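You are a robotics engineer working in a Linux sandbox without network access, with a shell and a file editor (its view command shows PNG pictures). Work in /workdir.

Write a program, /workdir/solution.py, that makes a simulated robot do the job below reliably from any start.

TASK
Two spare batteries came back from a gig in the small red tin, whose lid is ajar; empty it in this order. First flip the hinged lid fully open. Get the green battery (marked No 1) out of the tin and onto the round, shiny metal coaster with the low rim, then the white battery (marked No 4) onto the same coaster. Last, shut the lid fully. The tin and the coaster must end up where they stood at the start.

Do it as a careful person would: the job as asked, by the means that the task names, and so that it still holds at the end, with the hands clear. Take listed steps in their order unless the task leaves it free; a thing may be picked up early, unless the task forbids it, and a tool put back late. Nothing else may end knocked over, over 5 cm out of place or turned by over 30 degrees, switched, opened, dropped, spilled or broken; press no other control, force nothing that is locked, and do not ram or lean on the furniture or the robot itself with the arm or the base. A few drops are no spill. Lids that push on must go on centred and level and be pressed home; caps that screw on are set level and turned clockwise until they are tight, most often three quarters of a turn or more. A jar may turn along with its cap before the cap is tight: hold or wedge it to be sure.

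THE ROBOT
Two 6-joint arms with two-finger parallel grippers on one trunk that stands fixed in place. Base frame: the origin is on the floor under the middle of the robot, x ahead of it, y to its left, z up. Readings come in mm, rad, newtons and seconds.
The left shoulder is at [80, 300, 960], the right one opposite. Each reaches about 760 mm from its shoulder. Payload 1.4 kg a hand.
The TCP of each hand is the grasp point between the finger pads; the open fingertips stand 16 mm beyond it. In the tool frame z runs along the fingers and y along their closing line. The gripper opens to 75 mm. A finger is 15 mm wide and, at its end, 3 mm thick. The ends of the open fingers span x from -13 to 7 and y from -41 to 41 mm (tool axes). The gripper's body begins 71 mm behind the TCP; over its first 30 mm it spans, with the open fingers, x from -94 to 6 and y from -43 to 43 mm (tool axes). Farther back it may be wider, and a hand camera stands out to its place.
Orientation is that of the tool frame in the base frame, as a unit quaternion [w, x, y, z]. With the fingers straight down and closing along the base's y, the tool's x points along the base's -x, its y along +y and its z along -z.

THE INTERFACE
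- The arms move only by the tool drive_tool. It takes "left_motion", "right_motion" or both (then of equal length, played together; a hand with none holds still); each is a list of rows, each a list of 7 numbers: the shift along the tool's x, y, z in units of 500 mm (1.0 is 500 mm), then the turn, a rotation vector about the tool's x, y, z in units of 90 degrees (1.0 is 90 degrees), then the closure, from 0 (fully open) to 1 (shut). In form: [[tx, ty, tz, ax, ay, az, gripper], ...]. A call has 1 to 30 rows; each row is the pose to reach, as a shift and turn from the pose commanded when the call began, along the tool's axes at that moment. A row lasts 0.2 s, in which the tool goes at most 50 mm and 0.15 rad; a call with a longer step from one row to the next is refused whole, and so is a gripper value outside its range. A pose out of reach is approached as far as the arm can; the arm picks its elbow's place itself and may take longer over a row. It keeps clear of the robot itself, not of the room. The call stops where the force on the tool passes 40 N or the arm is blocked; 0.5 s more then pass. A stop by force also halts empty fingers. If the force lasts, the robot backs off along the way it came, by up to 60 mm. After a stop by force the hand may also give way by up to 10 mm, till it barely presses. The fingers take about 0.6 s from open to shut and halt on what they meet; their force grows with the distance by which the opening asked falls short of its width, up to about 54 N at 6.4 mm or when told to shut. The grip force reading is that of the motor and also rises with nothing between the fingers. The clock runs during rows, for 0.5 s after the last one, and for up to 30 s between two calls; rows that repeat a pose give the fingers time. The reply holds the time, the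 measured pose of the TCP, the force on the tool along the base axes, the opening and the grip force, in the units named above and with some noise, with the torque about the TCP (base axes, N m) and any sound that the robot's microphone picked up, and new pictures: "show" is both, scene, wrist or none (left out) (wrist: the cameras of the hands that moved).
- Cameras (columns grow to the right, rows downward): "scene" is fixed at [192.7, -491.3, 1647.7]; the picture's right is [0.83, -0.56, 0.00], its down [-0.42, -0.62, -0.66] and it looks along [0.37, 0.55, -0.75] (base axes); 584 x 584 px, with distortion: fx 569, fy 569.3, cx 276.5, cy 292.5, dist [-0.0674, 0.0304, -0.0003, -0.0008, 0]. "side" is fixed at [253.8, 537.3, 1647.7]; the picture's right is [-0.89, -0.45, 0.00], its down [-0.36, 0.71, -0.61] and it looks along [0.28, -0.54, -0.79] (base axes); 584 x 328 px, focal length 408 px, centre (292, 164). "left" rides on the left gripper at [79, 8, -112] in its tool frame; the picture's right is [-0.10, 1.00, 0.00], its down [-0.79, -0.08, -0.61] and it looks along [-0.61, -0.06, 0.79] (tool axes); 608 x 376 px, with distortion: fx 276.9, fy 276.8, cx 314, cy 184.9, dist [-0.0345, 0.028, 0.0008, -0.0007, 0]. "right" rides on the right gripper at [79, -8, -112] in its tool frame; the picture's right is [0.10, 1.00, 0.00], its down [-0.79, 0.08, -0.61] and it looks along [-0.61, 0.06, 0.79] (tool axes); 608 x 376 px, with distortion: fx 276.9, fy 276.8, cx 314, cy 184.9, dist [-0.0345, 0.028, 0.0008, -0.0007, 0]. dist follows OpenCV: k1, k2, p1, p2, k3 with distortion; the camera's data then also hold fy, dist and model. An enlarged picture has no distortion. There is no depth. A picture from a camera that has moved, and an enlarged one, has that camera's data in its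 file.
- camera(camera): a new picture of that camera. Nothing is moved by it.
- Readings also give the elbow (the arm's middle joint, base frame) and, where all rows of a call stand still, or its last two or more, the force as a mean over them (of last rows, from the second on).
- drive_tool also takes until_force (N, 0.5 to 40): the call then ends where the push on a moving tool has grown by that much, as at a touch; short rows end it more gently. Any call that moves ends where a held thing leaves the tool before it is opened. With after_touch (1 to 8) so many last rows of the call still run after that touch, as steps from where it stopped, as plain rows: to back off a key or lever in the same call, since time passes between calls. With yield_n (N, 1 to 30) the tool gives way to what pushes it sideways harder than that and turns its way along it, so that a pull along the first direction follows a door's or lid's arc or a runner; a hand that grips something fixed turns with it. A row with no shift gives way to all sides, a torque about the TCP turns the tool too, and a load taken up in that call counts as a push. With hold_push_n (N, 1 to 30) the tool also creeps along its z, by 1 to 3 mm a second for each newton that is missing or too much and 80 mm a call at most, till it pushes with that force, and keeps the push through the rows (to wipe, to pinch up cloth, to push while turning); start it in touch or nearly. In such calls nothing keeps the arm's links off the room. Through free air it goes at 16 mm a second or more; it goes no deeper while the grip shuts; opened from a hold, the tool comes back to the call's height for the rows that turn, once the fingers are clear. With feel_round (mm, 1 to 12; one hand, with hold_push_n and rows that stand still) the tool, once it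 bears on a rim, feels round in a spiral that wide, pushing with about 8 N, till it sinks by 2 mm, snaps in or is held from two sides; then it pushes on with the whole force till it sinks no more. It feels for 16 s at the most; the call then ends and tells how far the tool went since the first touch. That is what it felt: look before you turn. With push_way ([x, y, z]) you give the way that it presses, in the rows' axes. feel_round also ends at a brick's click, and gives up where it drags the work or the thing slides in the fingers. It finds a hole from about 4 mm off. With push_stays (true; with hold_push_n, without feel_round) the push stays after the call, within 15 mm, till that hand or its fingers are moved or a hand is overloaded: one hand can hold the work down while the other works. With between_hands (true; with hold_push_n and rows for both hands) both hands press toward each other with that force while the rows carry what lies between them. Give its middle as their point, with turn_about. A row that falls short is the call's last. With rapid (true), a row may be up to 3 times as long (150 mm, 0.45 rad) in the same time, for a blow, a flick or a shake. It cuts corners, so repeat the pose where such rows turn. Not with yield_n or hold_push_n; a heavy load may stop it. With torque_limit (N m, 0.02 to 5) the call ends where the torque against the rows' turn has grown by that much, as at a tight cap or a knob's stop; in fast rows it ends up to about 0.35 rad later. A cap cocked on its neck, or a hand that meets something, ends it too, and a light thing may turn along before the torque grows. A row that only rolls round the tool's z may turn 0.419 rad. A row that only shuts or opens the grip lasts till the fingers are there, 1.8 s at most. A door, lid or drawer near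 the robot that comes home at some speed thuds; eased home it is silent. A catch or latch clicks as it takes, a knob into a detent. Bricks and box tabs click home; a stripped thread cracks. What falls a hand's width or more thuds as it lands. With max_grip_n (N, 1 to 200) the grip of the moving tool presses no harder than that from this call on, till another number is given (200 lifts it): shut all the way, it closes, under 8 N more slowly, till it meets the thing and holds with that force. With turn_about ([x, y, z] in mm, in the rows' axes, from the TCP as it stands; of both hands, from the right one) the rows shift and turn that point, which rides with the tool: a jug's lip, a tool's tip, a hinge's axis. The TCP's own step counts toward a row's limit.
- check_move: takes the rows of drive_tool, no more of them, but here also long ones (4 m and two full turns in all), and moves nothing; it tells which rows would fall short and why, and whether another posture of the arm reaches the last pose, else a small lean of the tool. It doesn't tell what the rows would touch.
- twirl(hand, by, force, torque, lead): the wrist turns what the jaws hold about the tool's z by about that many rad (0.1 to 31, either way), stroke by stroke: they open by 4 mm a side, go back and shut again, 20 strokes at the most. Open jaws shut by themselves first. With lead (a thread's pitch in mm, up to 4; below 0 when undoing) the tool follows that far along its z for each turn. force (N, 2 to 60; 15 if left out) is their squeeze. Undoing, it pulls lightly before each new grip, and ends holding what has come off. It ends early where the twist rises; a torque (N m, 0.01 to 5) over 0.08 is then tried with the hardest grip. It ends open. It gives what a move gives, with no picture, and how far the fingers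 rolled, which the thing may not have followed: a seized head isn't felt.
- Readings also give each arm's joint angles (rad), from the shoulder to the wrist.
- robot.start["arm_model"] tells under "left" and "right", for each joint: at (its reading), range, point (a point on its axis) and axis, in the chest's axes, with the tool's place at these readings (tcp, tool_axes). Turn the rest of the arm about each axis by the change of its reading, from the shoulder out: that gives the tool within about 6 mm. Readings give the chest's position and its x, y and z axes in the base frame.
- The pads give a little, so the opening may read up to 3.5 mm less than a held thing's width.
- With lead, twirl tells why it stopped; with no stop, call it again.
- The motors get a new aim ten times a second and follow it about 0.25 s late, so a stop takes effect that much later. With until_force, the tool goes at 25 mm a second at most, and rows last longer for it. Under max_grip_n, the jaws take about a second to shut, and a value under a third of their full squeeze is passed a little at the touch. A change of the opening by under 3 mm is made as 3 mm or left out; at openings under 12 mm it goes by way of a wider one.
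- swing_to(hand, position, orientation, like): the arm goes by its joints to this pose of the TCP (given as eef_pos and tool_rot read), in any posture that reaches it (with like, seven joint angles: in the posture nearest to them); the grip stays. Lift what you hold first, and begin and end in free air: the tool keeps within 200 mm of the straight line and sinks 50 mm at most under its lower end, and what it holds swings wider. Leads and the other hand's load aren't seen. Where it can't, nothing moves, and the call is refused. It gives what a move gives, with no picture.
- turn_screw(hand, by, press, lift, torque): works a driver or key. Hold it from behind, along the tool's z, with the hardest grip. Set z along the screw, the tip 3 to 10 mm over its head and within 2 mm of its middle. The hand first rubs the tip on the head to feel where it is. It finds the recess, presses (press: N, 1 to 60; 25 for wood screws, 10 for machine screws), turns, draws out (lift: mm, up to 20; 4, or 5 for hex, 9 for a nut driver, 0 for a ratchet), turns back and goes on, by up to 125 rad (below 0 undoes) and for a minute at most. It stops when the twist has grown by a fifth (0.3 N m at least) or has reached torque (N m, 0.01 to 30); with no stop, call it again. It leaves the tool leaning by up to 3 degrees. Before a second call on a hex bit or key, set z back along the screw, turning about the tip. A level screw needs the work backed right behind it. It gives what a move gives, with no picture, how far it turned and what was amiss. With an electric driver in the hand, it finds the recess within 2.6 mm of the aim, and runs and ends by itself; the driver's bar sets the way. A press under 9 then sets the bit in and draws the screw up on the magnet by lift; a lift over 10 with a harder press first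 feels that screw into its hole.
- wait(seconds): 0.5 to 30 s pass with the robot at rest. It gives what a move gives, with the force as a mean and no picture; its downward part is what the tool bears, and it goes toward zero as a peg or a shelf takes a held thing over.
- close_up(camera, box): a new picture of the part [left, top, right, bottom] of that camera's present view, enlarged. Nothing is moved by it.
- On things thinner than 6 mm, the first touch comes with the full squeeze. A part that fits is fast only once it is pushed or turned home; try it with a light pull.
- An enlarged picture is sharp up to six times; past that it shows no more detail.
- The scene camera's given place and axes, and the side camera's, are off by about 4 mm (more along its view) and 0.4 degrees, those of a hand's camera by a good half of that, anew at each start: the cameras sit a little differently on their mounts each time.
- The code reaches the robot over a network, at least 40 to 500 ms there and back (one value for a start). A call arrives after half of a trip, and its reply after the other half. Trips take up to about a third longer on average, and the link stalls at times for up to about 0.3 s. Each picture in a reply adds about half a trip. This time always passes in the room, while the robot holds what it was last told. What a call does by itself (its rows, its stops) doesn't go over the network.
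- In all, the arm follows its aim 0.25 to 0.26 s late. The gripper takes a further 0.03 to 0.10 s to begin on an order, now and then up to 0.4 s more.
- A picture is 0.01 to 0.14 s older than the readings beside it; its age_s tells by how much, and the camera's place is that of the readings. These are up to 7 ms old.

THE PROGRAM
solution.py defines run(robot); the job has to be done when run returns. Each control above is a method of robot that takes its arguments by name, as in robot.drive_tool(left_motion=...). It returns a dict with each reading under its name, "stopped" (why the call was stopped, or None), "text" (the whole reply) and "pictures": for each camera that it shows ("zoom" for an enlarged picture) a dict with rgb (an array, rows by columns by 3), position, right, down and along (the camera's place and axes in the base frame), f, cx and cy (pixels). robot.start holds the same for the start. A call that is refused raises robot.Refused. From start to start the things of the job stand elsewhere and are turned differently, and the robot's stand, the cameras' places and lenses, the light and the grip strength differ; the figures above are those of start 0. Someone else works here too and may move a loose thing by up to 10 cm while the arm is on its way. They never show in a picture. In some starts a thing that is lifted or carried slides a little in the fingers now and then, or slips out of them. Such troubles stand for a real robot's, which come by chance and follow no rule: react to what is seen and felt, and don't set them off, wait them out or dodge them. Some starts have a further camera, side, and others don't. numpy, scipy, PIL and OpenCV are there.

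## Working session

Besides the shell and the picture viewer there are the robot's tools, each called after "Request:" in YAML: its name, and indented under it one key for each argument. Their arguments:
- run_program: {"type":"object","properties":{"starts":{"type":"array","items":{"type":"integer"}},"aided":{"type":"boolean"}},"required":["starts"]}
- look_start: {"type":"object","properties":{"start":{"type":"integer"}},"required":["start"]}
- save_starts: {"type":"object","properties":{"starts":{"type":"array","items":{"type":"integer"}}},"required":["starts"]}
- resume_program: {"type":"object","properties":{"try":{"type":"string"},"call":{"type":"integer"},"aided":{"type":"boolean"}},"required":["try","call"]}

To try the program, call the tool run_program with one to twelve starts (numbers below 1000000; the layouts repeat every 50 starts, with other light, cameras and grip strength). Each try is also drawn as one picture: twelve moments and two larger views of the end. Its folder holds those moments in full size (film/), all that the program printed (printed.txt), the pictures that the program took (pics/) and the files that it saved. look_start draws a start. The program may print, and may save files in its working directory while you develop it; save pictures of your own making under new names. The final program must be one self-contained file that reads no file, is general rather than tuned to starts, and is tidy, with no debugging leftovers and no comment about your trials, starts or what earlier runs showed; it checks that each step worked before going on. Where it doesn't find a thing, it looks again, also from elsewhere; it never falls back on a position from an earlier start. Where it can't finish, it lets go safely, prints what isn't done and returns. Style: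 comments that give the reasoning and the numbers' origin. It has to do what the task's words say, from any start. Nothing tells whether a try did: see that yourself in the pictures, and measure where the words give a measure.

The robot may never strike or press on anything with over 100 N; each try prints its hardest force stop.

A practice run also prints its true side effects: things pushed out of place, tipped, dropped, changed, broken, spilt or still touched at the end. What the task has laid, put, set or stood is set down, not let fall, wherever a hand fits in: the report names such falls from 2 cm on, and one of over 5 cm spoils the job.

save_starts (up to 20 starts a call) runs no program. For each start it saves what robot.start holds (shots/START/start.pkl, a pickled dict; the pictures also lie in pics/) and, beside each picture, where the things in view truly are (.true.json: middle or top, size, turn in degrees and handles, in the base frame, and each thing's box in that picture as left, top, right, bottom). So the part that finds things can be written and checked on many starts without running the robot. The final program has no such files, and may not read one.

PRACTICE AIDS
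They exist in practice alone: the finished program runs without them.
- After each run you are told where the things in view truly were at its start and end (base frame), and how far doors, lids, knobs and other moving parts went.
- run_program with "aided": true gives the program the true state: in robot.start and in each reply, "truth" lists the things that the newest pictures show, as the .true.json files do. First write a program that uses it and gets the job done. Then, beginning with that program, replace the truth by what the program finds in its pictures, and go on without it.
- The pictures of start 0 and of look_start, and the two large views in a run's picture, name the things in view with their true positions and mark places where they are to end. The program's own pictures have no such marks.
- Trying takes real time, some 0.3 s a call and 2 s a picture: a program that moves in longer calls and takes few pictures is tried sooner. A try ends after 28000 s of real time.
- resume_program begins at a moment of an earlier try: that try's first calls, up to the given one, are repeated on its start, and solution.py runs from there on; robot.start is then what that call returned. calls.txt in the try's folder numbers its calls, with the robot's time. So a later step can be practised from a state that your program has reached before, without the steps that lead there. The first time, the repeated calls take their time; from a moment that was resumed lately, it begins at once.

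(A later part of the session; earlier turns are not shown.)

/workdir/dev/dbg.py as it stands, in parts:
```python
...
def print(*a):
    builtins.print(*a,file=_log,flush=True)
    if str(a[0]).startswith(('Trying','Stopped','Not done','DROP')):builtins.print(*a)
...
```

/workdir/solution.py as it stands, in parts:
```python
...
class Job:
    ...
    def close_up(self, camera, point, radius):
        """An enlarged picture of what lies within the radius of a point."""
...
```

View /workdir/runs/060_start712/film.png

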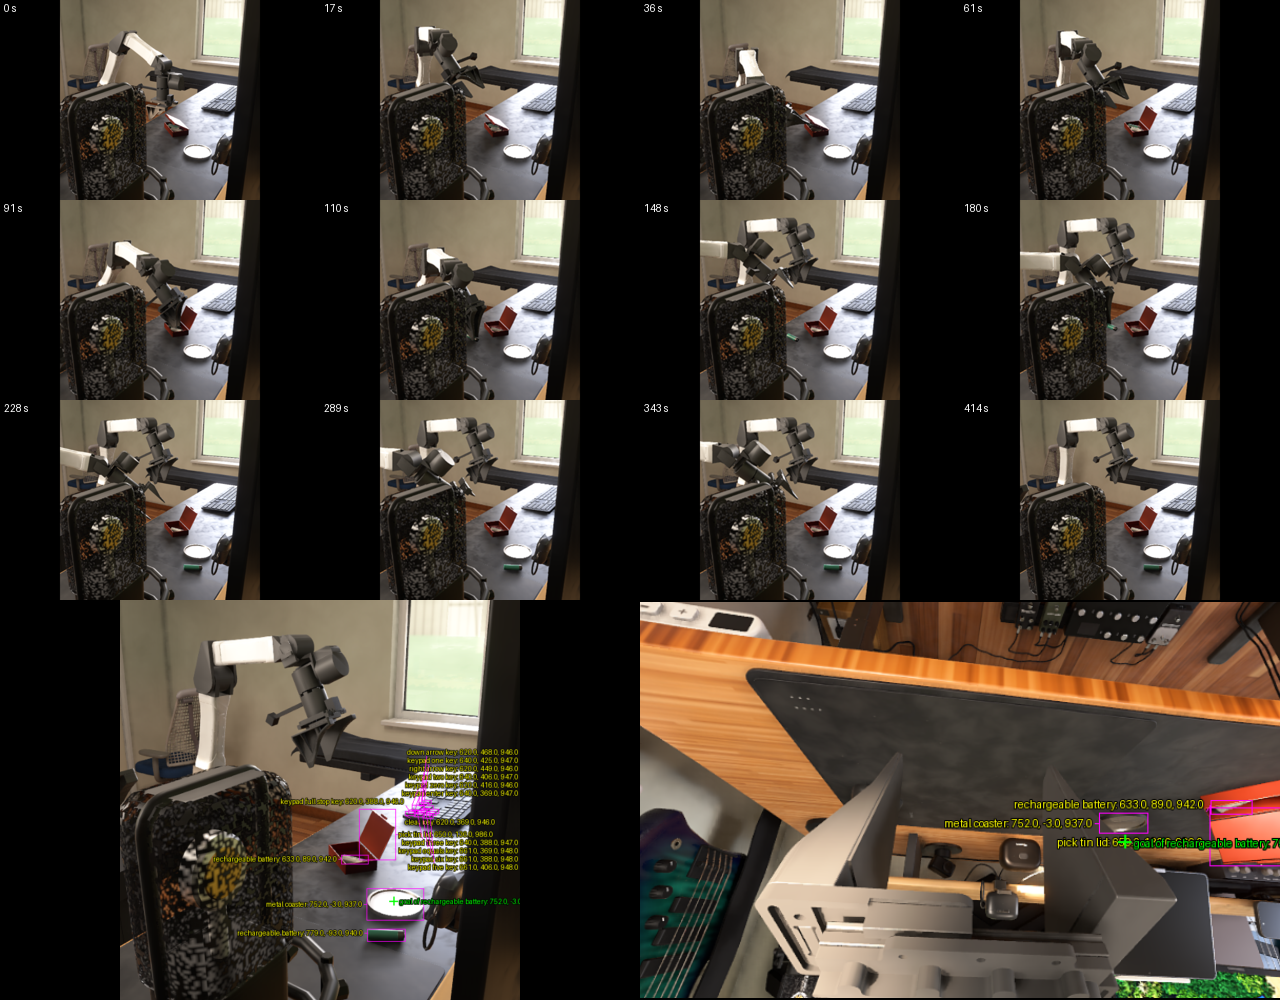

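```bash
cd /workdir; ls runs/060_start712/pics | grep png | head -50 | tr '\n' ' '; cat dev/tile.py; cat dev/dbg.py
```

```text
000_left.png 000_right.png 000_scene.png 000_side.png 001_scene.png 002_zoom.png 003_zoom.png 004_zoom.png 005_side.png 006_zoom.png 007_zoom.png 008_zoom.png 009_scene.png 010_zoom.png 011_zoom.png 012_zoom.png 017_left.png 020_zoom.png 024_zoom.png 034_zoom.png 036_zoom.png 039_zoom.png 041_zoom.png 043_zoom.png 047_zoom.png 050_zoom.png 053_zoom.png 055_zoom.png 060_zoom.png 082_zoom.png 084_zoom.png 085_zoom.png 086_zoom.png 093_right.png 097_zoom.png 099_zoom.png 101_zoom.png 104_zoom.png 105_zoom.png 106_zoom.png 117_zoom.png 120_zoom.png 137_zoom.png 139_zoom.png 140_scene.png 141_zoom.png 143_zoom.png 144_zoom.png 145_zoom.png 147_zoom.png import sys,numpy as np,cv2
from PIL import Image
out=sys.argv[1];n=int(sys.argv[2]);fs=sys.argv[3:]
ims=[np.array(Image.open(f).convert('RGB')) for f in fs]
H=max(i.shape[0] for i in ims);W=max(i.shape[1] for i in ims)
rows=(len(ims)+n-1)//n
M=np.zeros((rows*H,n*W,3),np.uint8)
for k,i in enumerate(ims):
    i=i.copy();cv2.putText(i,fs[k].split('/')[-1][:-4],(5,18),0,0.55,(255,255,0),2)
    M[k//n*H:k//n*H+i.shape[0],k%n*W:k%n*W+i.shape[1]]=i
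Image.fromarray(M).save(out)

# ---------------- development only
import pickle,time,traceback,builtins
_log=open('log.txt','w')
def print(*a):
    builtins.print(*a,file=_log,flush=True)
    if str(a[0]).startswith(('Trying','Stopped','Not done','DROP')):builtins.print(*a)
np.set_printoptions(suppress=True,linewidth=200,precision=1)
_n=[0];_G={}
def _draw(view,x,name,extra=(),outl=True):
    im=np.clip(view.rgb,0,255).astype(np.uint8)[...,::-1].copy();im[view.free==0]//=2
    for o in(tin_outline,coaster_outline)*outl:
        px,_=o(view,x)
        for u,v in px(x):cv2.circle(im,(int(u*8),int(v*8)),6,(0,255,0),-1,cv2.LINE_AA,3)
    for u,v in extra:cv2.circle(im,(int(u*8),int(v*8)),12,(255,0,255),-1,cv2.LINE_AA,3)
    _n[0]+=1;cv2.imwrite(f'd{_n[0]:02d}_{name}.jpg',im)
def _save(job,view,tag,**kw):
    raw=dict(view.raw);raw['rgb']=cv2.imencode('.png',np.ascontiguousarray(raw['rgb']))[1]
    d=dict(camera=view.camera,raw=raw,free=cv2.imencode('.png',view.free)[1],x=job.estimate.x,P=job.estimate.P,lids=job.lid_guesses,tag=tag,
           batteries={k:(b.centre,b.axis) for k,b in job.batteries.items()},truth=_G.get('truth'),**kw)
    if view.camera in SIDE:a=job.arms[view.camera];d.update(q=a.q,mount=a.mount,width=a.width,held=a.held and (a.held.centre,a.held.axis))
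    pickle.dump(d,open(f'v{_n[0]:02d}.pkl','wb'))
_vi=View.__init__
def _vinit(self,camera,picture,place):_vi(self,camera,picture,place);self.raw=picture
View.__init__=_vinit
_fit=Job.fit
def _f(self,thing,view,prior,any_yaw=False):
    _G['job']=self
    t=time.time();r=_fit(self,thing,view,prior,any_yaw);x=r[0].x
    _draw(view,x,thing+'_'+view.camera);_save(self,view,thing,prior=(prior.x,prior.P),any_yaw=any_yaw,fitted=(x,r[0].P))
    print(f'  [{_n[0]}] fit {thing} {view.camera} q {r[1]:.2f} s {r[2]:.1f} tin {x[TIN]} yaw {np.degrees(x[YAW])%360-360:.1f} lid {np.degrees(x[LID]):.1f} co {x[COASTER]} desk {x[DESK]:.1f} {time.time()-t:.1f}s')
    return r
Job.fit=_f
_fb=find_battery
def find_battery(view,x,colour,around,radius,last=None):
    t=time.time();b,s=_fb(view,x,colour,around,radius,last)
    if b:
        _draw(view,x,'b_'+colour,view.project(x,b.centre+np.array([-25,17.5,25])[:,None]*b.axis),False);_save(_G['job'],view,'battery',colour=colour,around=around,radius=radius,found=(b.centre,b.axis,s))
        tr=[np.array(k['centre']) for k in (_G.get('truth') or []) if 'battery' in k['name'] and 'centre' in k]
        tr=min(tr,key=lambda c:norm(c-b.centre)) if tr else None
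        print(f'  [{_n[0]}] {colour} {s:.2f} {place_of(x,b.centre)} {b.centre} yaw {np.degrees(np.arctan2(b.axis[1],b.axis[0])):.0f} true {tr} {time.time()-t:.1f}s')
    return b,s
_fo=Arm.follow
def _follow(self,via,step):
    try:_fo(self,via,step)
    finally:print(f'    {self.hand} to {forward(self.hand,via[-1])[:3,3]} miss {self.miss(via[-1])} w {self.width} t {self.t} F {self.F}')
Arm.follow=_follow
_so=Arm.set_opening
def _seto(self,width,**o):
    _so(self,width,**o);print(f'    open {width} -> {self.width} t {self.t}')
    if _G.get('film') and self.raised and true_pose(_G['job'].x,self.hand,self.q)[2,3]<975:
        j=_G['job'];p=true_pose(j.x,self.hand,self.q)[:3,3]
        for c in [self.hand]+j.fixed_cameras[:1]:
            v=j.close_up(c,p,60);_draw(v,j.x,'grip_'+c,(),False);_save(j,v,'grip')
            print(f'  [{_n[0]}] TRUE',[k['centre'] for k in (_G.get('truth') or []) if 'battery' in k['name'] or 'coaster' in k['name']])
Arm.set_opening=_seto
_rd=Arm.read
def _read(self,reply):
    _rd(self,reply);self.t=reply['t'];self.F=reply[self.hand+'_force']
    odd=[l for l in reply['text'].split('\n') if l.strip() and not l.startswith(('t:','left_','right_','chest')) and 'joints allow' not in l]
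    if odd and reply is not self.robot.start:print('TEXT',' | '.join(odd)[:300])
Arm.read=_read
def _gname(g):
    k=GRIPS.index(g)%30;return '%s %d/%d'%(g.hand,(15,25,35,43,50)[k//6],(-15,-8,0,9,15,21)[k%6])
_pc=plan_carry
def plan_carry(x,b,o):
    t=time.time();r=_pc(x,b,o);print(f'PLAN {_gname(r[0])} -> {_gname(r[1])} {time.time()-t:.1f}s' if r[0] else 'NO PLAN');return r
_pk=Job.pick
def _pick(self,colour,g,tk):
    c,T,w=plan_pick(self.x,g,self.batteries[colour],self.others(colour));print(f'PICK {colour} cost {c:.1f} w {w} at {T[:3,3]}');return _pk(self,colour,g,tk)
Job.pick=_pick
_ly=Job.lay
def _lay(self,aside=False):
    colour,g,tk=self.load;o=self.others(colour)
    c,T=plan_release(self.x,g,*(coaster_spots(self.x,g,o) if g is tk and not aside else relay_spots(self.x,tk,o)),o)
    if T is not None:
        B=T@inv(g.pose);print(f'LAY {colour} cost {c:.1f} at {B[:3,3]} yaw {np.degrees(np.arctan2(B[1,0],B[0,0])):.0f} twist {np.degrees(np.arcsin(B[2,1])):.0f} slope {np.degrees(np.arcsin(-B[2,0])):.0f}')
    return _ly(self,aside)
Job.lay=_lay
class _Proxy:
    def __init__(s,r):s._r=r;s.start=r.start;s.Refused=r.Refused
    def __getattr__(s,k):
        f=getattr(s._r,k)
        def g(**kw):
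            r=f(**kw)
            if r.get('truth'):_G['truth']=r['truth']['things'] if isinstance(r['truth'],dict) else r['truth']
            return r
        return g
_run=run
def run(robot):
    _run(_Proxy(robot))
_ps=plan_shove
def plan_shove(x,hand,thing,b):
    c,p,an=_ps(x,hand,thing,b)
    tr=[k['centre'] for k in (_G.get('truth') or []) if 'battery' in k['name'] or 'coaster' in k['name']]
    print(f'SHOVE {thing} {hand} cost {c:.1f} back {way_back(x,thing)[:2]} yaw {np.degrees(x[YAW]):.0f} push {(p[2]-p[1])[:2,3]}',f'turn {np.degrees(an):.0f} of {np.degrees(turn_back(x,thing)):.0f}',tr if np.isfinite(c) else '');return c,p,an
```

```bash
cd /workdir; P=runs/060_start712/pics; python3 dev/tile.py m.png 2 $P/117_zoom.png $P/120_zoom.png $P/137_zoom.png $P/139_zoom.png
```

```text
(no output)
```

View /workdir/m.png

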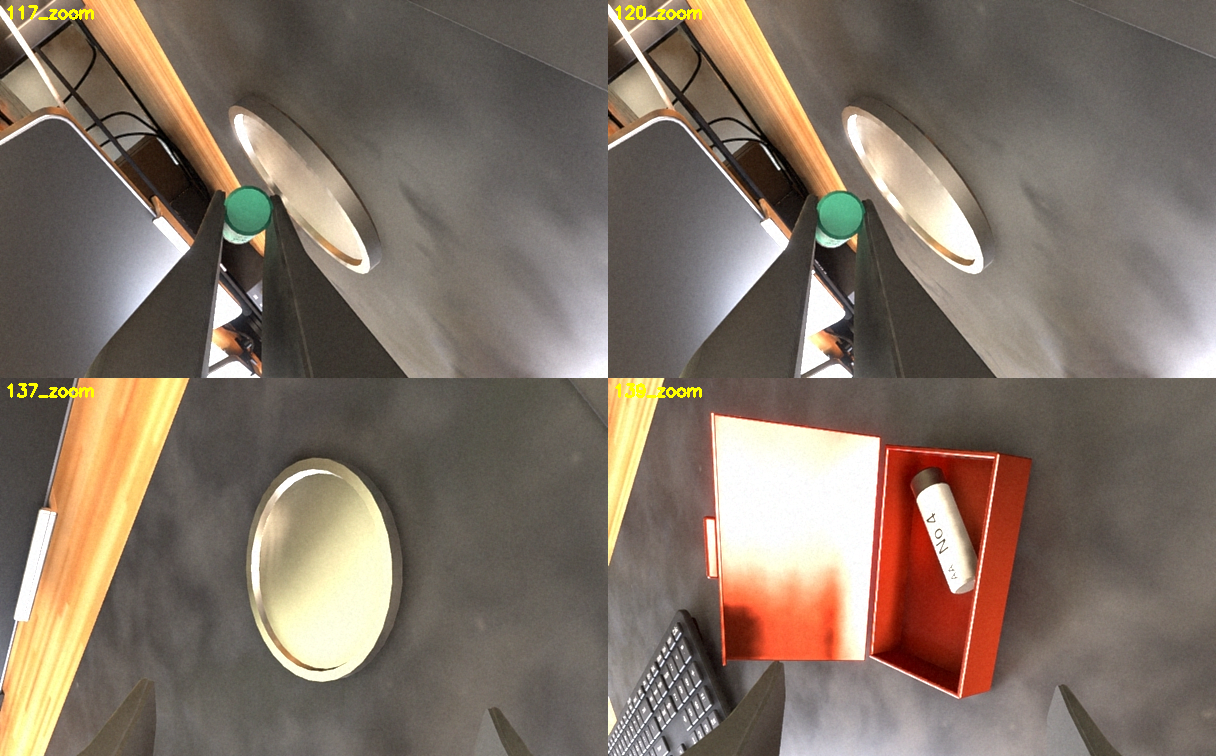

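```bash
cd /workdir; cp solution.py dev/old/final_b_check.py; cat > dev/peek.py <<'E'
import numpy as np, cv2
def run(robot):
    def show(r,tag):
        t=r.get('truth'); t=t['things'] if isinstance(t,dict) else t
        print(tag,[(k['name'][:8],k['centre'],k.get('turn') or k.get('yaw')) for k in (t or []) if 'battery' in k['name'] or 'coaster' in k['name']])
    s=robot.start
    print({k:s[k] for k in s if k.startswith('right_') and ('pos' in k or 'width' in k or 'force' in k)})
    r=robot.close_up(camera='right',box=[190,110,430,258]);show(r,'hand')
    r=robot.camera(camera='scene');show(r,'scene')
    r=robot.wait(seconds=1.0)
    r=robot.camera(camera='scene');show(r,'scene+1s')
E
cp dev/peek.py solution.py
```

```text
(no output)
```

Request:
resume_program:
  try: "060_start712"
  call: 102
  aided: true

```text
start 712: the program ran to its end; ended at 202 s after 4 calls; force stops 0; side effects: none; picture: runs/061_start712/film.png
truly, at the start (base frame, mm): pick tin lid middle [621.0, 101.0, 971.0], turned to 29.6 degrees (shut 0.0, open 115.0); rechargeable battery middle [608.0, 110.0, 942.0], turned -90.0 degrees; metal coaster middle [752.0, -3.0, 937.0], turned 90.0 degrees; rechargeable battery middle [633.0, 90.0, 942.0], turned -90.0 degrees; clear key middle [620.0, 369.0, 946.0], slid to -0.0 (shut 0.0, open 2.0); keypad full stop key middle [620.0, 388.0, 946.0], slid to -0.0 (shut 0.0, open 2.0); keypad zero key middle [620.0, 416.0, 946.0], slid to -0.0 (shut 0.0, open 2.0); keypad enter key middle [640.0, 369.0, 947.0], slid to -0.0 (shut 0.0, open 2.0); keypad three key middle [640.0, 388.0, 947.0], slid to -0.0 (shut 0.0, open 2.0); keypad two key middle [640.0, 406.0, 947.0], slid to -0.0 (shut 0.0, open 2.0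); right arrow key middle [620.0, 449.0, 946.0], slid to -0.0 (shut 0.0, open 2.0); keypad equals key middle [661.0, 369.0, 948.0], slid to -0.0 (shut 0.0, open 2.0); keypad one key middle [640.0, 425.0, 947.0], slid to -0.0 (shut 0.0, open 2.0); keypad six key middle [661.0, 388.0, 948.0], slid to -0.0 (shut 0.0, open 2.0); down arrow key middle [620.0, 468.0, 946.0], slid to -0.0 (shut 0.0, open 2.0); keypad five key middle [661.0, 406.0, 948.0], slid to -0.0 (shut 0.0, open 2.0)
truly, at the end (base frame, mm): pick tin lid middle [650.0, 136.0, 986.0], turned to 115.0 degrees (shut 0.0, open 115.0); rechargeable battery middle [779.0, -93.0, 940.0], turned 118.0 degrees; metal coaster middle [752.0, -3.0, 937.0], turned 90.0 degrees; rechargeable battery middle [633.0, 89.0, 942.0], turned -90.0 degrees; desk mat middle [682.0, 113.0, 932.0], turned -90.0 degrees; pick tin middle [620.0, 100.0, 943.0], turned -40.0 degrees; speaker key middle [904.0, -138.0, 973.0], slid to -0.0 (shut 0.0, open 2.0); desk middle [873.0, 84.0, 889.0], slid to 0.1 (shut 0.0, open 170.0); small speaker middle [928.0, -140.0, 965.0], turned -94.0 degrees; clear key middle [620.0, 369.0, 946.0], slid to -0.0 (shut 0.0, open 2.0); earbud case middle [886.0, -194.0, 1058.0], turned -90.0 degrees; keypad full stop key middle [620.0, 388.0, 946.0], slid to -0.0 (shut 0.0, open 2.0); mouse pad middle [685.0, -301.0, 934.0], turned -90.0 degrees; keypad enter key middle [640.0, 369.0, 947.0], slid to -0.0 (shut 0.0, open 2.0); earbud case lid middle [888.0, -188.0, 1098.0], turned to -0.0 degrees (shut 0.0, open 95.0); keypad zero key middle [620.0, 416.0, 946.0], slid to -0.0 (shut 0.0, open 2.0)
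truly, parts that move: pick tin lid turns from 0 (shut) to 115 (open) degrees: 29.6 at the start, 29.6 to 115 on the way, 115 at the end; clear key slides from 0 (shut) to 2 (open) mm: -0 at the start, -0 to -0 on the way, -0 at the end; keypad full stop key slides from 0 (shut) to 2 (open) mm: -0 at the start, -0 to -0 on the way, -0 at the end; keypad zero key slides from 0 (shut) to 2 (open) mm: -0 at the start, -0 to -0 on the way, -0 at the end; keypad enter key slides from 0 (shut) to 2 (open) mm: -0 at the start, -0 to -0 on the way, -0 at the end; keypad three key slides from 0 (shut) to 2 (open) mm: -0 at the start, -0 to -0 on the way, -0 at the end; keypad two key slides from 0 (shut) to 2 (open) mm: -0 at the start, -0 to -0 on the way, -0 at the end; right arrow key slides from 0 (shut) to 2 (open) mm: -0 at the start, -0 to -0 on the way, -0 at the end
{'right_eef_pos': [734.4, -56.0, 944.8], 'right_force': [6.3, 2.6, 0.7], 'right_mean force': [5.66, 2.22, 1.25], 'right_width': 17.7, 'right_finger_force': 0.1}
hand [('recharge', [779.0, -93.0, 940.0], 118.0), ('metal co', [752.0, -3.0, 937.0], 90.0), ('recharge', [633.0, 89.0, 942.0], -90.0)]
scene [('recharge', [779.0, -93.0, 940.0], 118.0), ('metal co', [752.0, -3.0, 937.0], 90.0), ('recharge', [633.0, 89.0, 942.0], -90.0)]
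scene+1s [('recharge', [779.0, -93.0, 940.0], 118.0), ('metal co', [752.0, -3.0, 937.0], 90.0), ('recharge', [633.0, 89.0, 942.0], -90.0)]
```

Request:
resume_program:
  try: "060_start712"
  call: 100
  aided: true

```text
start 712: the program ran to its end; ended at 199 s after 4 calls; force stops 0; side effects: cell is still touched; picture: runs/062_start712/film.png
truly, at the start (base frame, mm): pick tin lid middle [621.0, 101.0, 971.0], turned to 29.6 degrees (shut 0.0, open 115.0); rechargeable battery middle [608.0, 110.0, 942.0], turned -90.0 degrees; metal coaster middle [752.0, -3.0, 937.0], turned 90.0 degrees; rechargeable battery middle [633.0, 90.0, 942.0], turned -90.0 degrees; clear key middle [620.0, 369.0, 946.0], slid to -0.0 (shut 0.0, open 2.0); keypad full stop key middle [620.0, 388.0, 946.0], slid to -0.0 (shut 0.0, open 2.0); keypad zero key middle [620.0, 416.0, 946.0], slid to -0.0 (shut 0.0, open 2.0); keypad enter key middle [640.0, 369.0, 947.0], slid to -0.0 (shut 0.0, open 2.0); keypad three key middle [640.0, 388.0, 947.0], slid to -0.0 (shut 0.0, open 2.0); keypad two key middle [640.0, 406.0, 947.0], slid to -0.0 (shut 0.0, open 2.0); right arrow key middle [620.0, 449.0, 946.0], slid to -0.0 (shut 0.0, open 2.0); keypad equals key middle [661.0, 369.0, 948.0], slid to -0.0 (shut 0.0, open 2.0); keypad one key middle [640.0, 425.0, 947.0], slid to -0.0 (shut 0.0, open 2.0); keypad six key middle [661.0, 388.0, 948.0], slid to -0.0 (shut 0.0, open 2.0); down arrow key middle [620.0, 468.0, 946.0], slid to -0.0 (shut 0.0, open 2.0); keypad five key middle [661.0, 406.0, 948.0], slid to -0.0 (shut 0.0, open 2.0)
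truly, at the end (base frame, mm): pick tin lid middle [650.0, 136.0, 986.0], turned to 115.0 degrees (shut 0.0, open 115.0); rechargeable battery middle [740.0, -37.0, 948.0], turned -36.0 degrees; metal coaster middle [752.0, -3.0, 937.0], turned 90.0 degrees; rechargeable battery middle [633.0, 89.0, 942.0], turned -90.0 degrees; desk mat middle [682.0, 113.0, 932.0], turned -90.0 degrees; pick tin middle [620.0, 100.0, 943.0], turned -40.0 degrees; speaker key middle [904.0, -138.0, 973.0], slid to -0.0 (shut 0.0, open 2.0); desk middle [873.0, 84.0, 889.0], slid to 0.1 (shut 0.0, open 170.0); small speaker middle [928.0, -140.0, 965.0], turned -94.0 degrees; clear key middle [620.0, 369.0, 946.0], slid to -0.0 (shut 0.0, open 2.0); earbud case middle [886.0, -194.0, 1058.0], turned -90.0 degrees; keypad full stop key middle [620.0, 388.0, 946.0], slid to -0.0 (shut 0.0, open 2.0); mouse pad middle [685.0, -301.0, 934.0], turned -90.0 degrees; keypad enter key middle [640.0, 369.0, 947.0], slid to -0.0 (shut 0.0, open 2.0); keypad zero key middle [620.0, 416.0, 946.0], slid to -0.0 (shut 0.0, open 2.0); earbud case lid middle [888.0, -188.0, 1098.0], turned to -0.0 degrees (shut 0.0, open 95.0)
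truly, parts that move: pick tin lid turns from 0 (shut) to 115 (open) degrees: 29.6 at the start, 29.6 to 115 on the way, 115 at the end; clear key slides from 0 (shut) to 2 (open) mm: -0 at the start, -0 to -0 on the way, -0 at the end; keypad full stop key slides from 0 (shut) to 2 (open) mm: -0 at the start, -0 to -0 on the way, -0 at the end; keypad zero key slides from 0 (shut) to 2 (open) mm: -0 at the start, -0 to -0 on the way, -0 at the end; keypad enter key slides from 0 (shut) to 2 (open) mm: -0 at the start, -0 to -0 on the way, -0 at the end; keypad three key slides from 0 (shut) to 2 (open) mm: -0 at the start, -0 to -0 on the way, -0 at the end; keypad two key slides from 0 (shut) to 2 (open) mm: -0 at the start, -0 to -0 on the way, -0 at the end; right arrow key slides from 0 (shut) to 2 (open) mm: -0 at the start, -0 to -0 on the way, -0 at the end
{'right_eef_pos': [733.9, -55.6, 943.2], 'right_force': [8.9, 3.6, 2.2], 'right_width': 13.8, 'right_finger_force': 5.9}
hand [('recharge', [740.0, -38.0, 948.0], -36.0), ('metal co', [752.0, -3.0, 937.0], 90.0), ('recharge', [633.0, 89.0, 942.0], -90.0)]
scene [('recharge', [740.0, -37.0, 948.0], -36.0), ('metal co', [752.0, -3.0, 937.0], 90.0), ('recharge', [633.0, 89.0, 942.0], -90.0)]
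scene+1s [('recharge', [740.0, -37.0, 948.0], -36.0), ('metal co', [752.0, -3.0, 937.0], 90.0), ('recharge', [633.0, 89.0, 942.0], -90.0)]
```

```bash
cd /workdir; ls runs/062_start712/pics runs/061_start712/pics | tail -30; python3 dev/tile.py m.png 2 $(ls runs/062_start712/pics/*zoom.png | tail -1) $(ls runs/061_start712/pics/*zoom.png | tail -1); cat dev/t_roll.py; sed -n 1,140p dev/p1.py
```

```text
runs/061_start712/pics:
129_zoom.json
129_zoom.png
130_scene.json
130_scene.png
132_scene.json
132_scene.png

runs/062_start712/pics:
127_zoom.json
127_zoom.png
128_scene.json
128_scene.png
130_scene.json
130_scene.png
import re,glob,numpy as np
num=lambda s:np.array([float(v) for v in s.split()])
rows=[]
for f in sorted(glob.glob('../runs/0[4-9]*/log.txt')):
    if int(f.split('/')[2][:3])<44:continue
    L=open(f).read().split('\n');co=None
    for i,l in enumerate(L):
        m=re.search(r'co \[(.*?)\]',l)
        if m and 'fit coaster' in l and float(re.search(r' q (\S+)',l)[1])>.7:co=num(m[1])
        m=re.match(r'LAY (\w+) cost (\S+) at \[(.*?)\] yaw (\S+) twist (\S+) slope (\S+)',l)
        if not m or co is None:continue
        p=num(m[3])
        if np.linalg.norm(p[:2]-co)>45:continue
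        for k in L[i+1:]:
            if k.startswith(('LAY','Trying')):break
            n=re.search(r'\] %s (\S+) coaster \[(.*?)\] yaw (\S+)'%m[1],k)
            if n and float(n[1])>.55:
                a=np.radians(float(m[4]));R=np.array([[np.cos(a),np.sin(a)],[-np.sin(a),np.cos(a)]])
                q=num(n[2]);rows.append((float(m[5]),f.split('/')[2],m[1],float(m[6]),R@(p[:2]-co),R@(q[:2]-p[:2]),(float(n[3])-float(m[4])+90)%180-90,np.linalg.norm(q[:2]-co)));break
np.set_printoptions(precision=0,suppress=True)
for r in sorted(rows,key=lambda r:r[0]):
    if abs(r[0])>=12:print('tw %3.0f %s %s sl %2.0f aim %s moved %s dyaw %.0f r %.0f'%r)
z=np.array([r[5] for r in rows if abs(r[0])<12]);print(len(z),z.mean(0),z.std(0),np.abs(z).max(0))
"""Empty the pick tin: open its lid, lay both batteries on the coaster, shut the lid.

The arms' readings are off by up to 2 cm and 6 degrees, far more than the 6 mm between
the two batteries. So the program keeps one Kalman estimate of the things' places and of
the arms' errors, and corrects it with every picture by fitting the outlines of the tin
and the coaster, whose sizes are known. Every pose is picked from a grid of candidates by
reach and by clearance. Each step looks first, acts, and repeats till it sees that it is
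done; a tin or coaster that has left its place is slid back to it.

Lengths are in mm and angles in rad unless stated otherwise.
"""
import contextlib
import copy
import itertools

import cv2
import numpy as np
from scipy.spatial.distance import cdist
from scipy.spatial.transform import Rotation

deg = np.radians
inv = np.linalg.inv
UP = np.array([0.0, 0.0, 1.0])


class Mishap(Exception):
    """Something did not go as planned; the step looks again and starts over."""


class Failed(Exception):
    """A step of the job could not be done."""


# ------------------------------------------------------------------------------ geometry
# All of these take single values or stacks of them.

def norm(v):
    return np.linalg.norm(v, axis=-1)


def unit(v):
    return np.asarray(v) / (norm(v)[..., None] + 1e-12)


def turn(axis, angle):
    """Rotation about axis 0 (x), 1 (y) or 2 (z)."""
    i, j = (axis + 1) % 3, (axis + 2) % 3
    R = np.zeros(np.shape(angle) + (3, 3))
    R[..., axis, axis] = 1
    R[..., i, i] = R[..., j, j] = np.cos(angle)
    R[..., j, i], R[..., i, j] = np.sin(angle), -np.sin(angle)
    return R


def from_rotvec(v):
    return Rotation.from_rotvec(v).as_matrix()


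def to_rotvec(R):
    return Rotation.from_matrix(R).as_rotvec()


def pose(R, p):
    T = np.zeros(np.broadcast_shapes(R.shape[:-2], np.shape(p)[:-1]) + (4, 4))
    T[..., :3, :3], T[..., :3, 3], T[..., 3, 3] = R, p, 1
    return T


def carry(T, points):
    """The points (n x 3) moved by the pose T."""
    return points @ np.swapaxes(T[..., :3, :3], -1, -2) + T[..., None, :3, 3]


def shifted(T, by):
    return pose(T[..., :3, :3], T[..., :3, 3] + by)


def nudge(six, about):
    """A small shift and turn about a point, as a pose."""
    R = from_rotvec(six[3:])
    return pose(R, six[:3] + about - R @ about)


def grid(*axes):
    """All combinations of the values, one array for each argument."""
    return [a.ravel() for a in np.meshgrid(*axes, indexing="ij")]


def corners(low, high):
    return np.array(list(itertools.product(*zip(low, high))), float)


def attitude(heading, lean, roll=0.0):
    """Fingers down, leaned out toward a heading, then rolled about their own axis."""
    return turn(2, heading) @ turn(1, np.pi - lean) @ turn(2, roll)


# ---------------------------------------------------------------------------- the robot
# Link sizes and joint ranges as robot.start["arm_model"] gives them. The six joints are
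# counted as: heading, shoulder, elbow, wrist pitch, wrist sideways, roll.

SIDE = {"left": 1.0, "right": -1.0}
UPPER_ARM, FOREARM, WRIST_LINK, SHOULDER_OUT = 264.0, 252.2, 74.1, 20.0
ELBOW_STRAIGHT = 0.24
WRIST_TO_TCP = np.array([44.0, 0.0, 166.2])
# 0.05 rad inside the ranges, and the elbow 0.2 rad (3 mm) short of straight, where it would flip.
JOINT_LOW = np.array([-1.5, -1.0, ELBOW_STRAIGHT + 0.2, -1.48, -1.48, -2.0])
JOINT_HIGH = np.array([1.5, 1.6, 3.0, 1.48, 1.48, 2.0])
LONGEST_SPAN = np.sqrt(UPPER_ARM**2 + FOREARM**2 + 2 * UPPER_ARM * FOREARM * np.cos(0.18))
FULL_WIDTH = 75.0


def arm_base(hand):
    return np.array([60.0, 300.0 * SIDE[hand], 960.0])


def forward(hand, q):
    heading, shoulder, elbow, pitch, sideways, roll = np.moveaxis(q, -1, 0)
    fore, wrist = shoulder + elbow - ELBOW_STRAIGHT, shoulder + elbow + pitch
    links = ((UPPER_ARM, shoulder), (FOREARM, fore), (WRIST_LINK, wrist))
    out = SHOULDER_OUT + sum(length * np.sin(a) for length, a in links)
    up = sum(length * np.cos(a) for length, a in links)
    centre = np.stack([out * np.cos(heading), out * np.sin(heading), up], -1)
    R = turn(2, heading) @ turn(1, wrist) @ turn(0, -sideways) @ turn(2, roll)
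    return pose(R, arm_base(hand) + centre + R @ WRIST_TO_TCP)


def joints(hand, T):
    """Joint angles for a tool pose. Beyond reach they fall short of it, with the elbow just past its limit."""
    R = T[..., :3, :3]
    x, y, z = np.moveaxis(T[..., :3, 3] - R @ WRIST_TO_TCP - arm_base(hand), -1, 0)
    heading = np.arctan2(y, x)
    S = turn(2, -heading) @ R
    wrist = np.arctan2(S[..., 0, 2], S[..., 2, 2]) % (2 * np.pi)
    sideways = np.arcsin(np.clip(S[..., 1, 2], -1, 1))
    roll = np.arctan2(S[..., 1, 0], S[..., 1, 1])
    out = np.hypot(x, y) - SHOULDER_OUT - WRIST_LINK * np.sin(wrist)
    up = z - WRIST_LINK * np.cos(wrist)
    span, slope = np.minimum(np.hypot(out, up), LONGEST_SPAN), np.arctan2(out, up)
```

View /workdir/m.png

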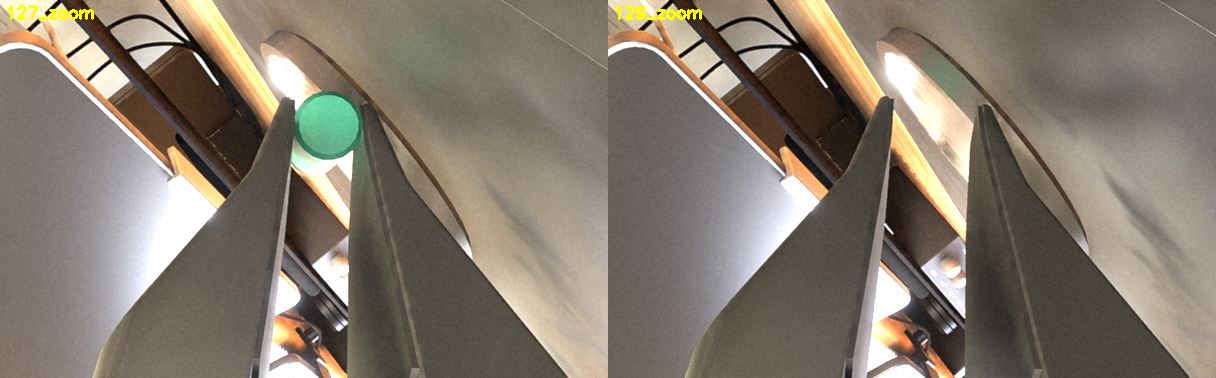

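```bash
cd /workdir/dev; python3 t_roll.py; sed -n 140,260p p1.py
```

```text
tw -50 050_start548 green sl -0 aim [-32.  -8.] moved [17. -6.] dyaw -2 r 21
tw -45 046_start401 green sl  0 aim [-32.  -8.] moved [15. -1.] dyaw 0 r 19
tw -45 046_start402 green sl -0 aim [-32.  -8.] moved [7. 2.] dyaw 2 r 25
tw -45 049_start512 green sl  0 aim [-32.  -8.] moved [10.  3.] dyaw 3 r 23
tw -45 050_start535 green sl  0 aim [-32.  -8.] moved [ 15. -11.] dyaw -6 r 26
tw -45 050_start546 green sl  0 aim [-32.  -8.] moved [16.  1.] dyaw 0 r 18
tw -45 050_start548 white sl  0 aim [-26.  15.] moved [13.  1.] dyaw -7 r 20
tw -45 052_start551 green sl  0 aim [-32.  -8.] moved [ 12. -19.] dyaw -22 r 34
tw -45 052_start551 white sl -3 aim [-26.  15.] moved [13. -2.] dyaw -1 r 19
tw -45 058_start602 green sl -0 aim [-32.  -8.] moved [ 3. -9.] dyaw -4 r 34
tw -40 046_start401 white sl -6 aim [-26.  15.] moved [13. -1.] dyaw -1 r 19
tw -40 046_start423 white sl  0 aim [-26.  15.] moved [16. -0.] dyaw 0 r 18
tw -40 046_start444 white sl -3 aim [-26.  15.] moved [10. -1.] dyaw 0 r 21
tw -40 049_start512 white sl -3 aim [-26.  19.] moved [15. -3.] dyaw -2 r 19
tw -40 049_start526 white sl -0 aim [-26.  11.] moved [ 13. -10.] dyaw -3 r 13
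tw -40 050_start521 white sl -6 aim [-26.  15.] moved [14.  0.] dyaw 2 r 20
tw -40 050_start546 white sl -6 aim [-26.  19.] moved [14. -0.] dyaw -8 r 22
tw -40 052_start573 white sl  0 aim [-26.  15.] moved [15.  0.] dyaw -1 r 19
tw -40 052_start594 white sl -3 aim [-26.  15.] moved [10. -0.] dyaw 0 r 22
tw -40 058_start602 white sl -3 aim [-26.  19.] moved [ 9. -6.] dyaw -5 r 21
tw -35 046_start423 green sl  0 aim [-29. -12.] moved [17. -4.] dyaw 0 r 20
tw -35 049_start510 white sl -0 aim [-26.  15.] moved [14.  1.] dyaw 3 r 19
tw -35 049_start526 green sl -3 aim [-29. -11.] moved [ 15. -10.] dyaw -4 r 26
tw -35 050_start521 green sl -3 aim [-29. -11.] moved [13. -9.] dyaw -4 r 26
tw -35 052_start500 green sl  0 aim [-29. -11.] moved [16. -2.] dyaw -1 r 18
tw -35 052_start573 green sl  0 aim [-29. -12.] moved [ 15. -11.] dyaw -4 r 26
tw -31 046_start444 green sl  0 aim [-29. -12.] moved [11.  2.] dyaw 1 r 21
tw -31 050_start503 green sl  0 aim [-29. -12.] moved [13. -2.] dyaw 2 r 21
tw -31 052_start500 white sl  0 aim [-26.  15.] moved [16. -3.] dyaw 5 r 16
tw -31 052_start553 green sl  0 aim [-29. -12.] moved [15. -2.] dyaw 2 r 21
tw -31 052_start553 white sl  0 aim [-26.  15.] moved [15.  1.] dyaw -2 r 19
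tw -31 052_start594 green sl  0 aim [-29. -12.] moved [9. 1.] dyaw 0 r 23
tw -26 046_start407 green sl  0 aim [-29. -12.] moved [18.  0.] dyaw -1 r 16
tw -26 046_start407 white sl -6 aim [-26.  15.] moved [15.  1.] dyaw -1 r 19
tw -26 046_start449 green sl  0 aim [-29. -12.] moved [17.  1.] dyaw 2 r 17
tw -26 046_start449 white sl  0 aim [-26.  15.] moved [14.  1.] dyaw 1 r 20
tw -26 049_start510 green sl  0 aim [-29. -12.] moved [16. -7.] dyaw -4 r 23
tw -26 052_start599 green sl  0 aim [-29. -12.] moved [15. -3.] dyaw -2 r 21
tw -26 052_start599 white sl -6 aim [-26.  11.] moved [14. -1.] dyaw -2 r 16
tw -26 058_start607 green sl  0 aim [-29. -12.] moved [15.  0.] dyaw 2 r 18
tw -26 058_start607 white sl -6 aim [-26.  15.] moved [15.  1.] dyaw 0 r 19
tw -20 050_start513 green sl -3 aim [-29. -12.] moved [18. -2.] dyaw -4 r 18
tw  26 045_start74 white sl -6 aim [-29. -20.] moved [21.  8.] dyaw 6 r 14
tw  45 050_start535 white sl -0 aim [-32.   6.] moved [10.  2.] dyaw 2 r 23
50 [ 0. -0.] [3. 1.] [16.  3.]

    def angle_at(near, far):
        return np.arccos(np.clip((near**2 + span**2 - far**2) / (2 * near * span), -1, 1))

    shoulder = slope - angle_at(UPPER_ARM, FOREARM)
    elbow = slope + angle_at(FOREARM, UPPER_ARM) - shoulder + ELBOW_STRAIGHT
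    return np.stack([heading, shoulder, elbow, wrist - shoulder - elbow, sideways, roll], -1)


def camera_mount(hand):
    """A hand camera's nominal pose in the tool frame (columns: right, down, along)."""
    along = unit([-0.61, -0.0595 * SIDE[hand], 0.79])
    right = unit(np.cross(along, UP))
    return pose(np.stack([right, np.cross(along, right), along], 1), [79.4, 7.8 * SIDE[hand], -112.6])


# A finger's shape in the tool frame, measured in side and front pictures of the gripper:
# its edge toward the camera is straight, the other edge flares, and it thickens from 3 mm.
FINGER_Z = np.array([-64.0, -58, -50, -37, -27, -12, 3, 16])
FINGER_FLARE = np.array([-94.0, -94, -75, -52, -44, -32, -19, -7])
FINGER_THICK = np.array([21.0, 21, 21, 17, 13, 7.5, 5, 3])
FINGER_EDGE = 6.5
FINGERTIP = np.array([0.0, 0.0, 16.0])
NOSE = np.array([[FINGER_FLARE[-1], 0.0, 16.0]])     # the corner that leads when the shut fingers lean out
BODY = np.array([[-94.0, -43, -92], [8, 43, -62]])
# The wrist motors and the camera's cube as (centre, radius) balls.
BALLS = [(np.array([-44.0, 0, z]), 32.0) for z in (-115, -155, -195, -235)]
CAMERA_BALL = 17.0
# The body and camera sit 60 to 150 mm behind the tips, where a degree or two of error
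# shows, so they count as this much bigger than they are.
BULK_MARGIN = 4.0


def finger_slices(width):
    """Corners of the fingers' cross-sections: finger x slice x 4 x 3."""
    return np.array([[[(x, side * (width / 2 + y), z) for x in (flare, FINGER_EDGE) for y in (0, thick)]
                      for z, flare, thick in zip(FINGER_Z, FINGER_FLARE, FINGER_THICK)]
                     for side in (-1, 1)])


def hand_balls(hand):
    mount = camera_mount(hand)
    cube = mount[:3, 3] - 11 * mount[:3, 2]
    stalk = [(np.array([x, 0, -125.0]), 8.0) for x in (0, 20, 40, 60)]
    return BALLS + stalk + [(cube, CAMERA_BALL)]


def with_radius(points, radius):
    """Points as balls (x, y, z, radius)."""
    return np.column_stack([points, np.full(len(points), radius)])


def finger_outline(width):
    return with_radius(finger_slices(width).reshape(-1, 3), 0.0)


def bulk_outline(hand):
    """Balls that bound the hand behind its fingers, to test it against the desk."""
    balls = [(*centre, radius + BULK_MARGIN) for centre, radius in hand_balls(hand)]
    return np.vstack([with_radius(corners(*BODY), BULK_MARGIN), balls])


def hand_distance(hand, width, points):
    """Distance of points (tool frame) from the hand; below zero inside it."""
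    def solid(*faces):
        outside = np.sqrt(sum(np.maximum(f, 0)**2 for f in faces))
        return outside + np.minimum(np.maximum.reduce(faces), 0)

    x, y, z = np.moveaxis(points, -1, 0)
    gap = np.abs(y) - width / 2
    # 0.76 and 0.95 are the cosines of the flare's and the back's slopes.
    finger = solid(np.maximum(x - FINGER_EDGE, 0.76 * (np.interp(z, FINGER_Z, FINGER_FLARE) - x)),
                   np.maximum(-gap, 0.95 * (gap - np.interp(z, FINGER_Z, FINGER_THICK))),
                   np.maximum(z - FINGER_Z[-1], FINGER_Z[0] - z))
    bulk = solid(*(np.maximum(low - v, v - high) for v, low, high in zip((x, y, z), *BODY)))
    for (cx, cy, cz), radius in hand_balls(hand):
        bulk = np.minimum(bulk, np.sqrt((x - cx)**2 + (y - cy)**2 + (z - cz)**2) - radius)
    return np.minimum(finger, bulk - BULK_MARGIN)


# --------------------------------------------------------------------------- the things
# Sizes as fitted to close-ups from many sides. The tin's frame: origin under its middle,
# x along the hinge, y toward the hinge. The lid's frame: the same when shut, but with its
# origin on the hinge.

TIN_BOX = np.array([[-45.0, -30, 0], [45, 30, 19.4]])
TIN_FLOOR = 2.0
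HINGE = np.array([0.0, 32, 21])
LID_BOXES = np.array([[[-47.4, -64.3, -0.6], [47.4, 0.5, 0.7]],      # plate
                      [[-47.4, -64.3, -7.1], [47.4, -63.3, 0.7]],    # front skirt
                      [[-11.6, -68.8, -1.0], [11.6, -63.3, 0.5]]])   # thumb tab
LID_AJAR, LID_OPEN = deg(30), deg(114)    # the hinge's stop is at 115 degrees
# What lies on the coaster rests level with its rim, which therefore stops nothing from rolling off.
COASTER_RADIUS, COASTER_TOP = 43.0, 8.0
CELL_RADIUS, CELL_HALF = 7.0, 25.0        # an AA battery
DESK_HEIGHT = 933.0                       # only the first guess: the estimate refines it


def lid_frame(angle):
    return pose(turn(0, -np.asarray(angle)), HINGE)


def circle(radius, z, count):
    a = np.arange(count) * 2 * np.pi / count
    return np.stack([radius * np.cos(a), radius * np.sin(a), np.full(count, z)], 1)


def box_edges(box, step):
    """Points along a box's twelve edges, and each one's edge direction."""
    points, directions = [], []
    for axis, size in enumerate(box[1] - box[0]):
        count = int(size / step)
        for others, k in itertools.product(itertools.product((0, 1), repeat=2), range(count)):
            points.append(box[0] + np.insert(np.array(others, float), axis, (k + 0.5) / count) * (box[1] - box[0]))
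            directions.append(np.eye(3)[axis])
    return np.array(points), np.array(directions)


class Battery:
    """A battery's middle and axis, in the base frame or (when held) in the tool frame."""
```

```bash
cd /workdir; cat > dev/peek.py <<'E'
import numpy as np, cv2
def run(robot):
    def show(r,tag):
        t=r.get('truth'); t=t['things'] if isinstance(t,dict) else t
        print(tag,r.get('t'),[(k['name'][:8],k['centre'],k.get('turn') or k.get('yaw')) for k in (t or []) if 'battery' in k['name'] and k['centre'][0]>700])
    def zoom(cam,P):
        p=robot.camera(camera=cam)['pictures'][cam];d=np.array(P)-p['position']
        u=p['cx']+p['f']*(d@p['right'])/(d@p['along']);v=p['cy']+p['f']*(d@p['down'])/(d@p['along'])
        H,W=p['rgb'].shape[:2]
        return [int(u-W/14),int(v-H/14),int(u+W/14),int(v+H/14)]
    def st(r):print({k[6:]:r[k] for k in r if k.startswith('right_') and ('pos' in k or 'width' in k or 'force' in k or 'joint' in k or 'rot' in k)})
    st(robot.start)
    P=[735,-42,945]
    B={c:zoom(c,P) for c in ('scene','side')}
    for c in B:show(robot.close_up(camera=c,box=B[c]),c)
    r=robot.drive_tool(right_motion=[[0,0,0,0,0,0,1-17.8/75]]);st(r)
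    for c in B:show(robot.close_up(camera=c,box=B[c]),c)
    st(robot.wait(seconds=1.0))
    for c in B:show(robot.close_up(camera=c,box=B[c]),c)
E
cp dev/peek.py solution.py
```

```text
(no output)
```

Request:
resume_program:
  try: "060_start712"
  call: 100
  aided: true

```text
start 712: the program ran to its end; ended at 202 s after 10 calls; force stops 0; side effects: none; picture: runs/063_start712/film.png
truly, at the start (base frame, mm): pick tin lid middle [621.0, 101.0, 971.0], turned to 29.6 degrees (shut 0.0, open 115.0); rechargeable battery middle [608.0, 110.0, 942.0], turned -90.0 degrees; metal coaster middle [752.0, -3.0, 937.0], turned 90.0 degrees; rechargeable battery middle [633.0, 90.0, 942.0], turned -90.0 degrees; clear key middle [620.0, 369.0, 946.0], slid to -0.0 (shut 0.0, open 2.0); keypad full stop key middle [620.0, 388.0, 946.0], slid to -0.0 (shut 0.0, open 2.0); keypad zero key middle [620.0, 416.0, 946.0], slid to -0.0 (shut 0.0, open 2.0); keypad enter key middle [640.0, 369.0, 947.0], slid to -0.0 (shut 0.0, open 2.0); keypad three key middle [640.0, 388.0, 947.0], slid to -0.0 (shut 0.0, open 2.0); keypad two key middle [640.0, 406.0, 947.0], slid to -0.0 (shut 0.0, open 2.0); right arrow key middle [620.0, 449.0, 946.0], slid to -0.0 (shut 0.0, open 2.0); keypad equals key middle [661.0, 369.0, 948.0], slid to -0.0 (shut 0.0, open 2.0); keypad one key middle [640.0, 425.0, 947.0], slid to -0.0 (shut 0.0, open 2.0); keypad six key middle [661.0, 388.0, 948.0], slid to -0.0 (shut 0.0, open 2.0); down arrow key middle [620.0, 468.0, 946.0], slid to -0.0 (shut 0.0, open 2.0); keypad five key middle [661.0, 406.0, 948.0], slid to -0.0 (shut 0.0, open 2.0)
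truly, at the end (base frame, mm): pick tin lid middle [650.0, 136.0, 986.0], turned to 115.0 degrees (shut 0.0, open 115.0); rechargeable battery middle [740.0, -37.0, 948.0], turned -34.0 degrees; metal coaster middle [752.0, -3.0, 937.0], turned 90.0 degrees; rechargeable battery middle [633.0, 89.0, 942.0], turned -90.0 degrees; desk mat middle [682.0, 113.0, 932.0], turned -90.0 degrees; pick tin middle [620.0, 100.0, 943.0], turned -40.0 degrees; speaker key middle [904.0, -138.0, 973.0], slid to -0.0 (shut 0.0, open 2.0); desk middle [873.0, 84.0, 889.0], slid to 0.1 (shut 0.0, open 170.0); small speaker middle [928.0, -140.0, 965.0], turned -94.0 degrees; clear key middle [620.0, 369.0, 946.0], slid to -0.0 (shut 0.0, open 2.0); earbud case middle [886.0, -194.0, 1058.0], turned -90.0 degrees; keypad full stop key middle [620.0, 388.0, 946.0], slid to -0.0 (shut 0.0, open 2.0); mouse pad middle [685.0, -301.0, 934.0], turned -90.0 degrees; keypad enter key middle [640.0, 369.0, 947.0], slid to -0.0 (shut 0.0, open 2.0); keypad zero key middle [620.0, 416.0, 946.0], slid to -0.0 (shut 0.0, open 2.0); earbud case lid middle [888.0, -188.0, 1098.0], turned to -0.0 degrees (shut 0.0, open 95.0)
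truly, parts that move: pick tin lid turns from 0 (shut) to 115 (open) degrees: 29.6 at the start, 29.6 to 115 on the way, 115 at the end; clear key slides from 0 (shut) to 2 (open) mm: -0 at the start, -0 to -0 on the way, -0 at the end; keypad full stop key slides from 0 (shut) to 2 (open) mm: -0 at the start, -0 to -0 on the way, -0 at the end; keypad zero key slides from 0 (shut) to 2 (open) mm: -0 at the start, -0 to -0 on the way, -0 at the end; keypad enter key slides from 0 (shut) to 2 (open) mm: -0 at the start, -0 to -0 on the way, -0 at the end; keypad three key slides from 0 (shut) to 2 (open) mm: -0 at the start, -0 to -0 on the way, -0 at the end; keypad two key slides from 0 (shut) to 2 (open) mm: -0 at the start, -0 to -0 on the way, -0 at the end; right arrow key slides from 0 (shut) to 2 (open) mm: -0 at the start, -0 to -0 on the way, -0 at the end
{'eef_pos': [733.9, -55.6, 943.2], 'tool_rot': [0.494, -0.53, 0.679, -0.12], 'force': [8.9, 3.6, 2.2], 'width': 13.8, 'finger_force': 5.9, 'joint angles': [0.389, 1.216, 0.0, 0.468, 0.389, 1.541, -0.918]}
scene None [('recharge', [740.0, -37.0, 948.0], -36.0)]
side None [('recharge', [740.0, -37.0, 949.0], -36.0)]
{'eef_pos': [733.4, -55.6, 943.7], 'tool_rot': [0.495, -0.53, 0.678, -0.121], 'force': [-3.7, -1.4, 0.1], 'mean force': [-4.32, -1.93, -0.56], 'width': 17.7, 'finger_force': 0.0, 'joint angles': [0.389, 1.206, 0.0, 0.49, 0.377, 1.541, -0.918]}
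scene None [('recharge', [740.0, -37.0, 948.0], -34.0)]
side None [('recharge', [740.0, -37.0, 948.0], -34.0)]
{'eef_pos': [733.5, -55.6, 943.8], 'tool_rot': [0.495, -0.53, 0.678, -0.121], 'force': [-3.1, -1.6, -0.7], 'mean force': [-4.11, -1.62, -0.89], 'width': 17.7, 'finger_force': 0.1, 'joint angles': [0.389, 1.206, 0.0, 0.49, 0.377, 1.541, -0.918]}
scene None [('recharge', [740.0, -37.0, 948.0], -34.0)]
side None [('recharge', [740.0, -37.0, 948.0], -34.0)]
```

```bash
cd /workdir; python3 dev/tile.py m.png 2 $(ls runs/063_start712/pics/*zoom.png | head -4)
```

```text
(no output)
```

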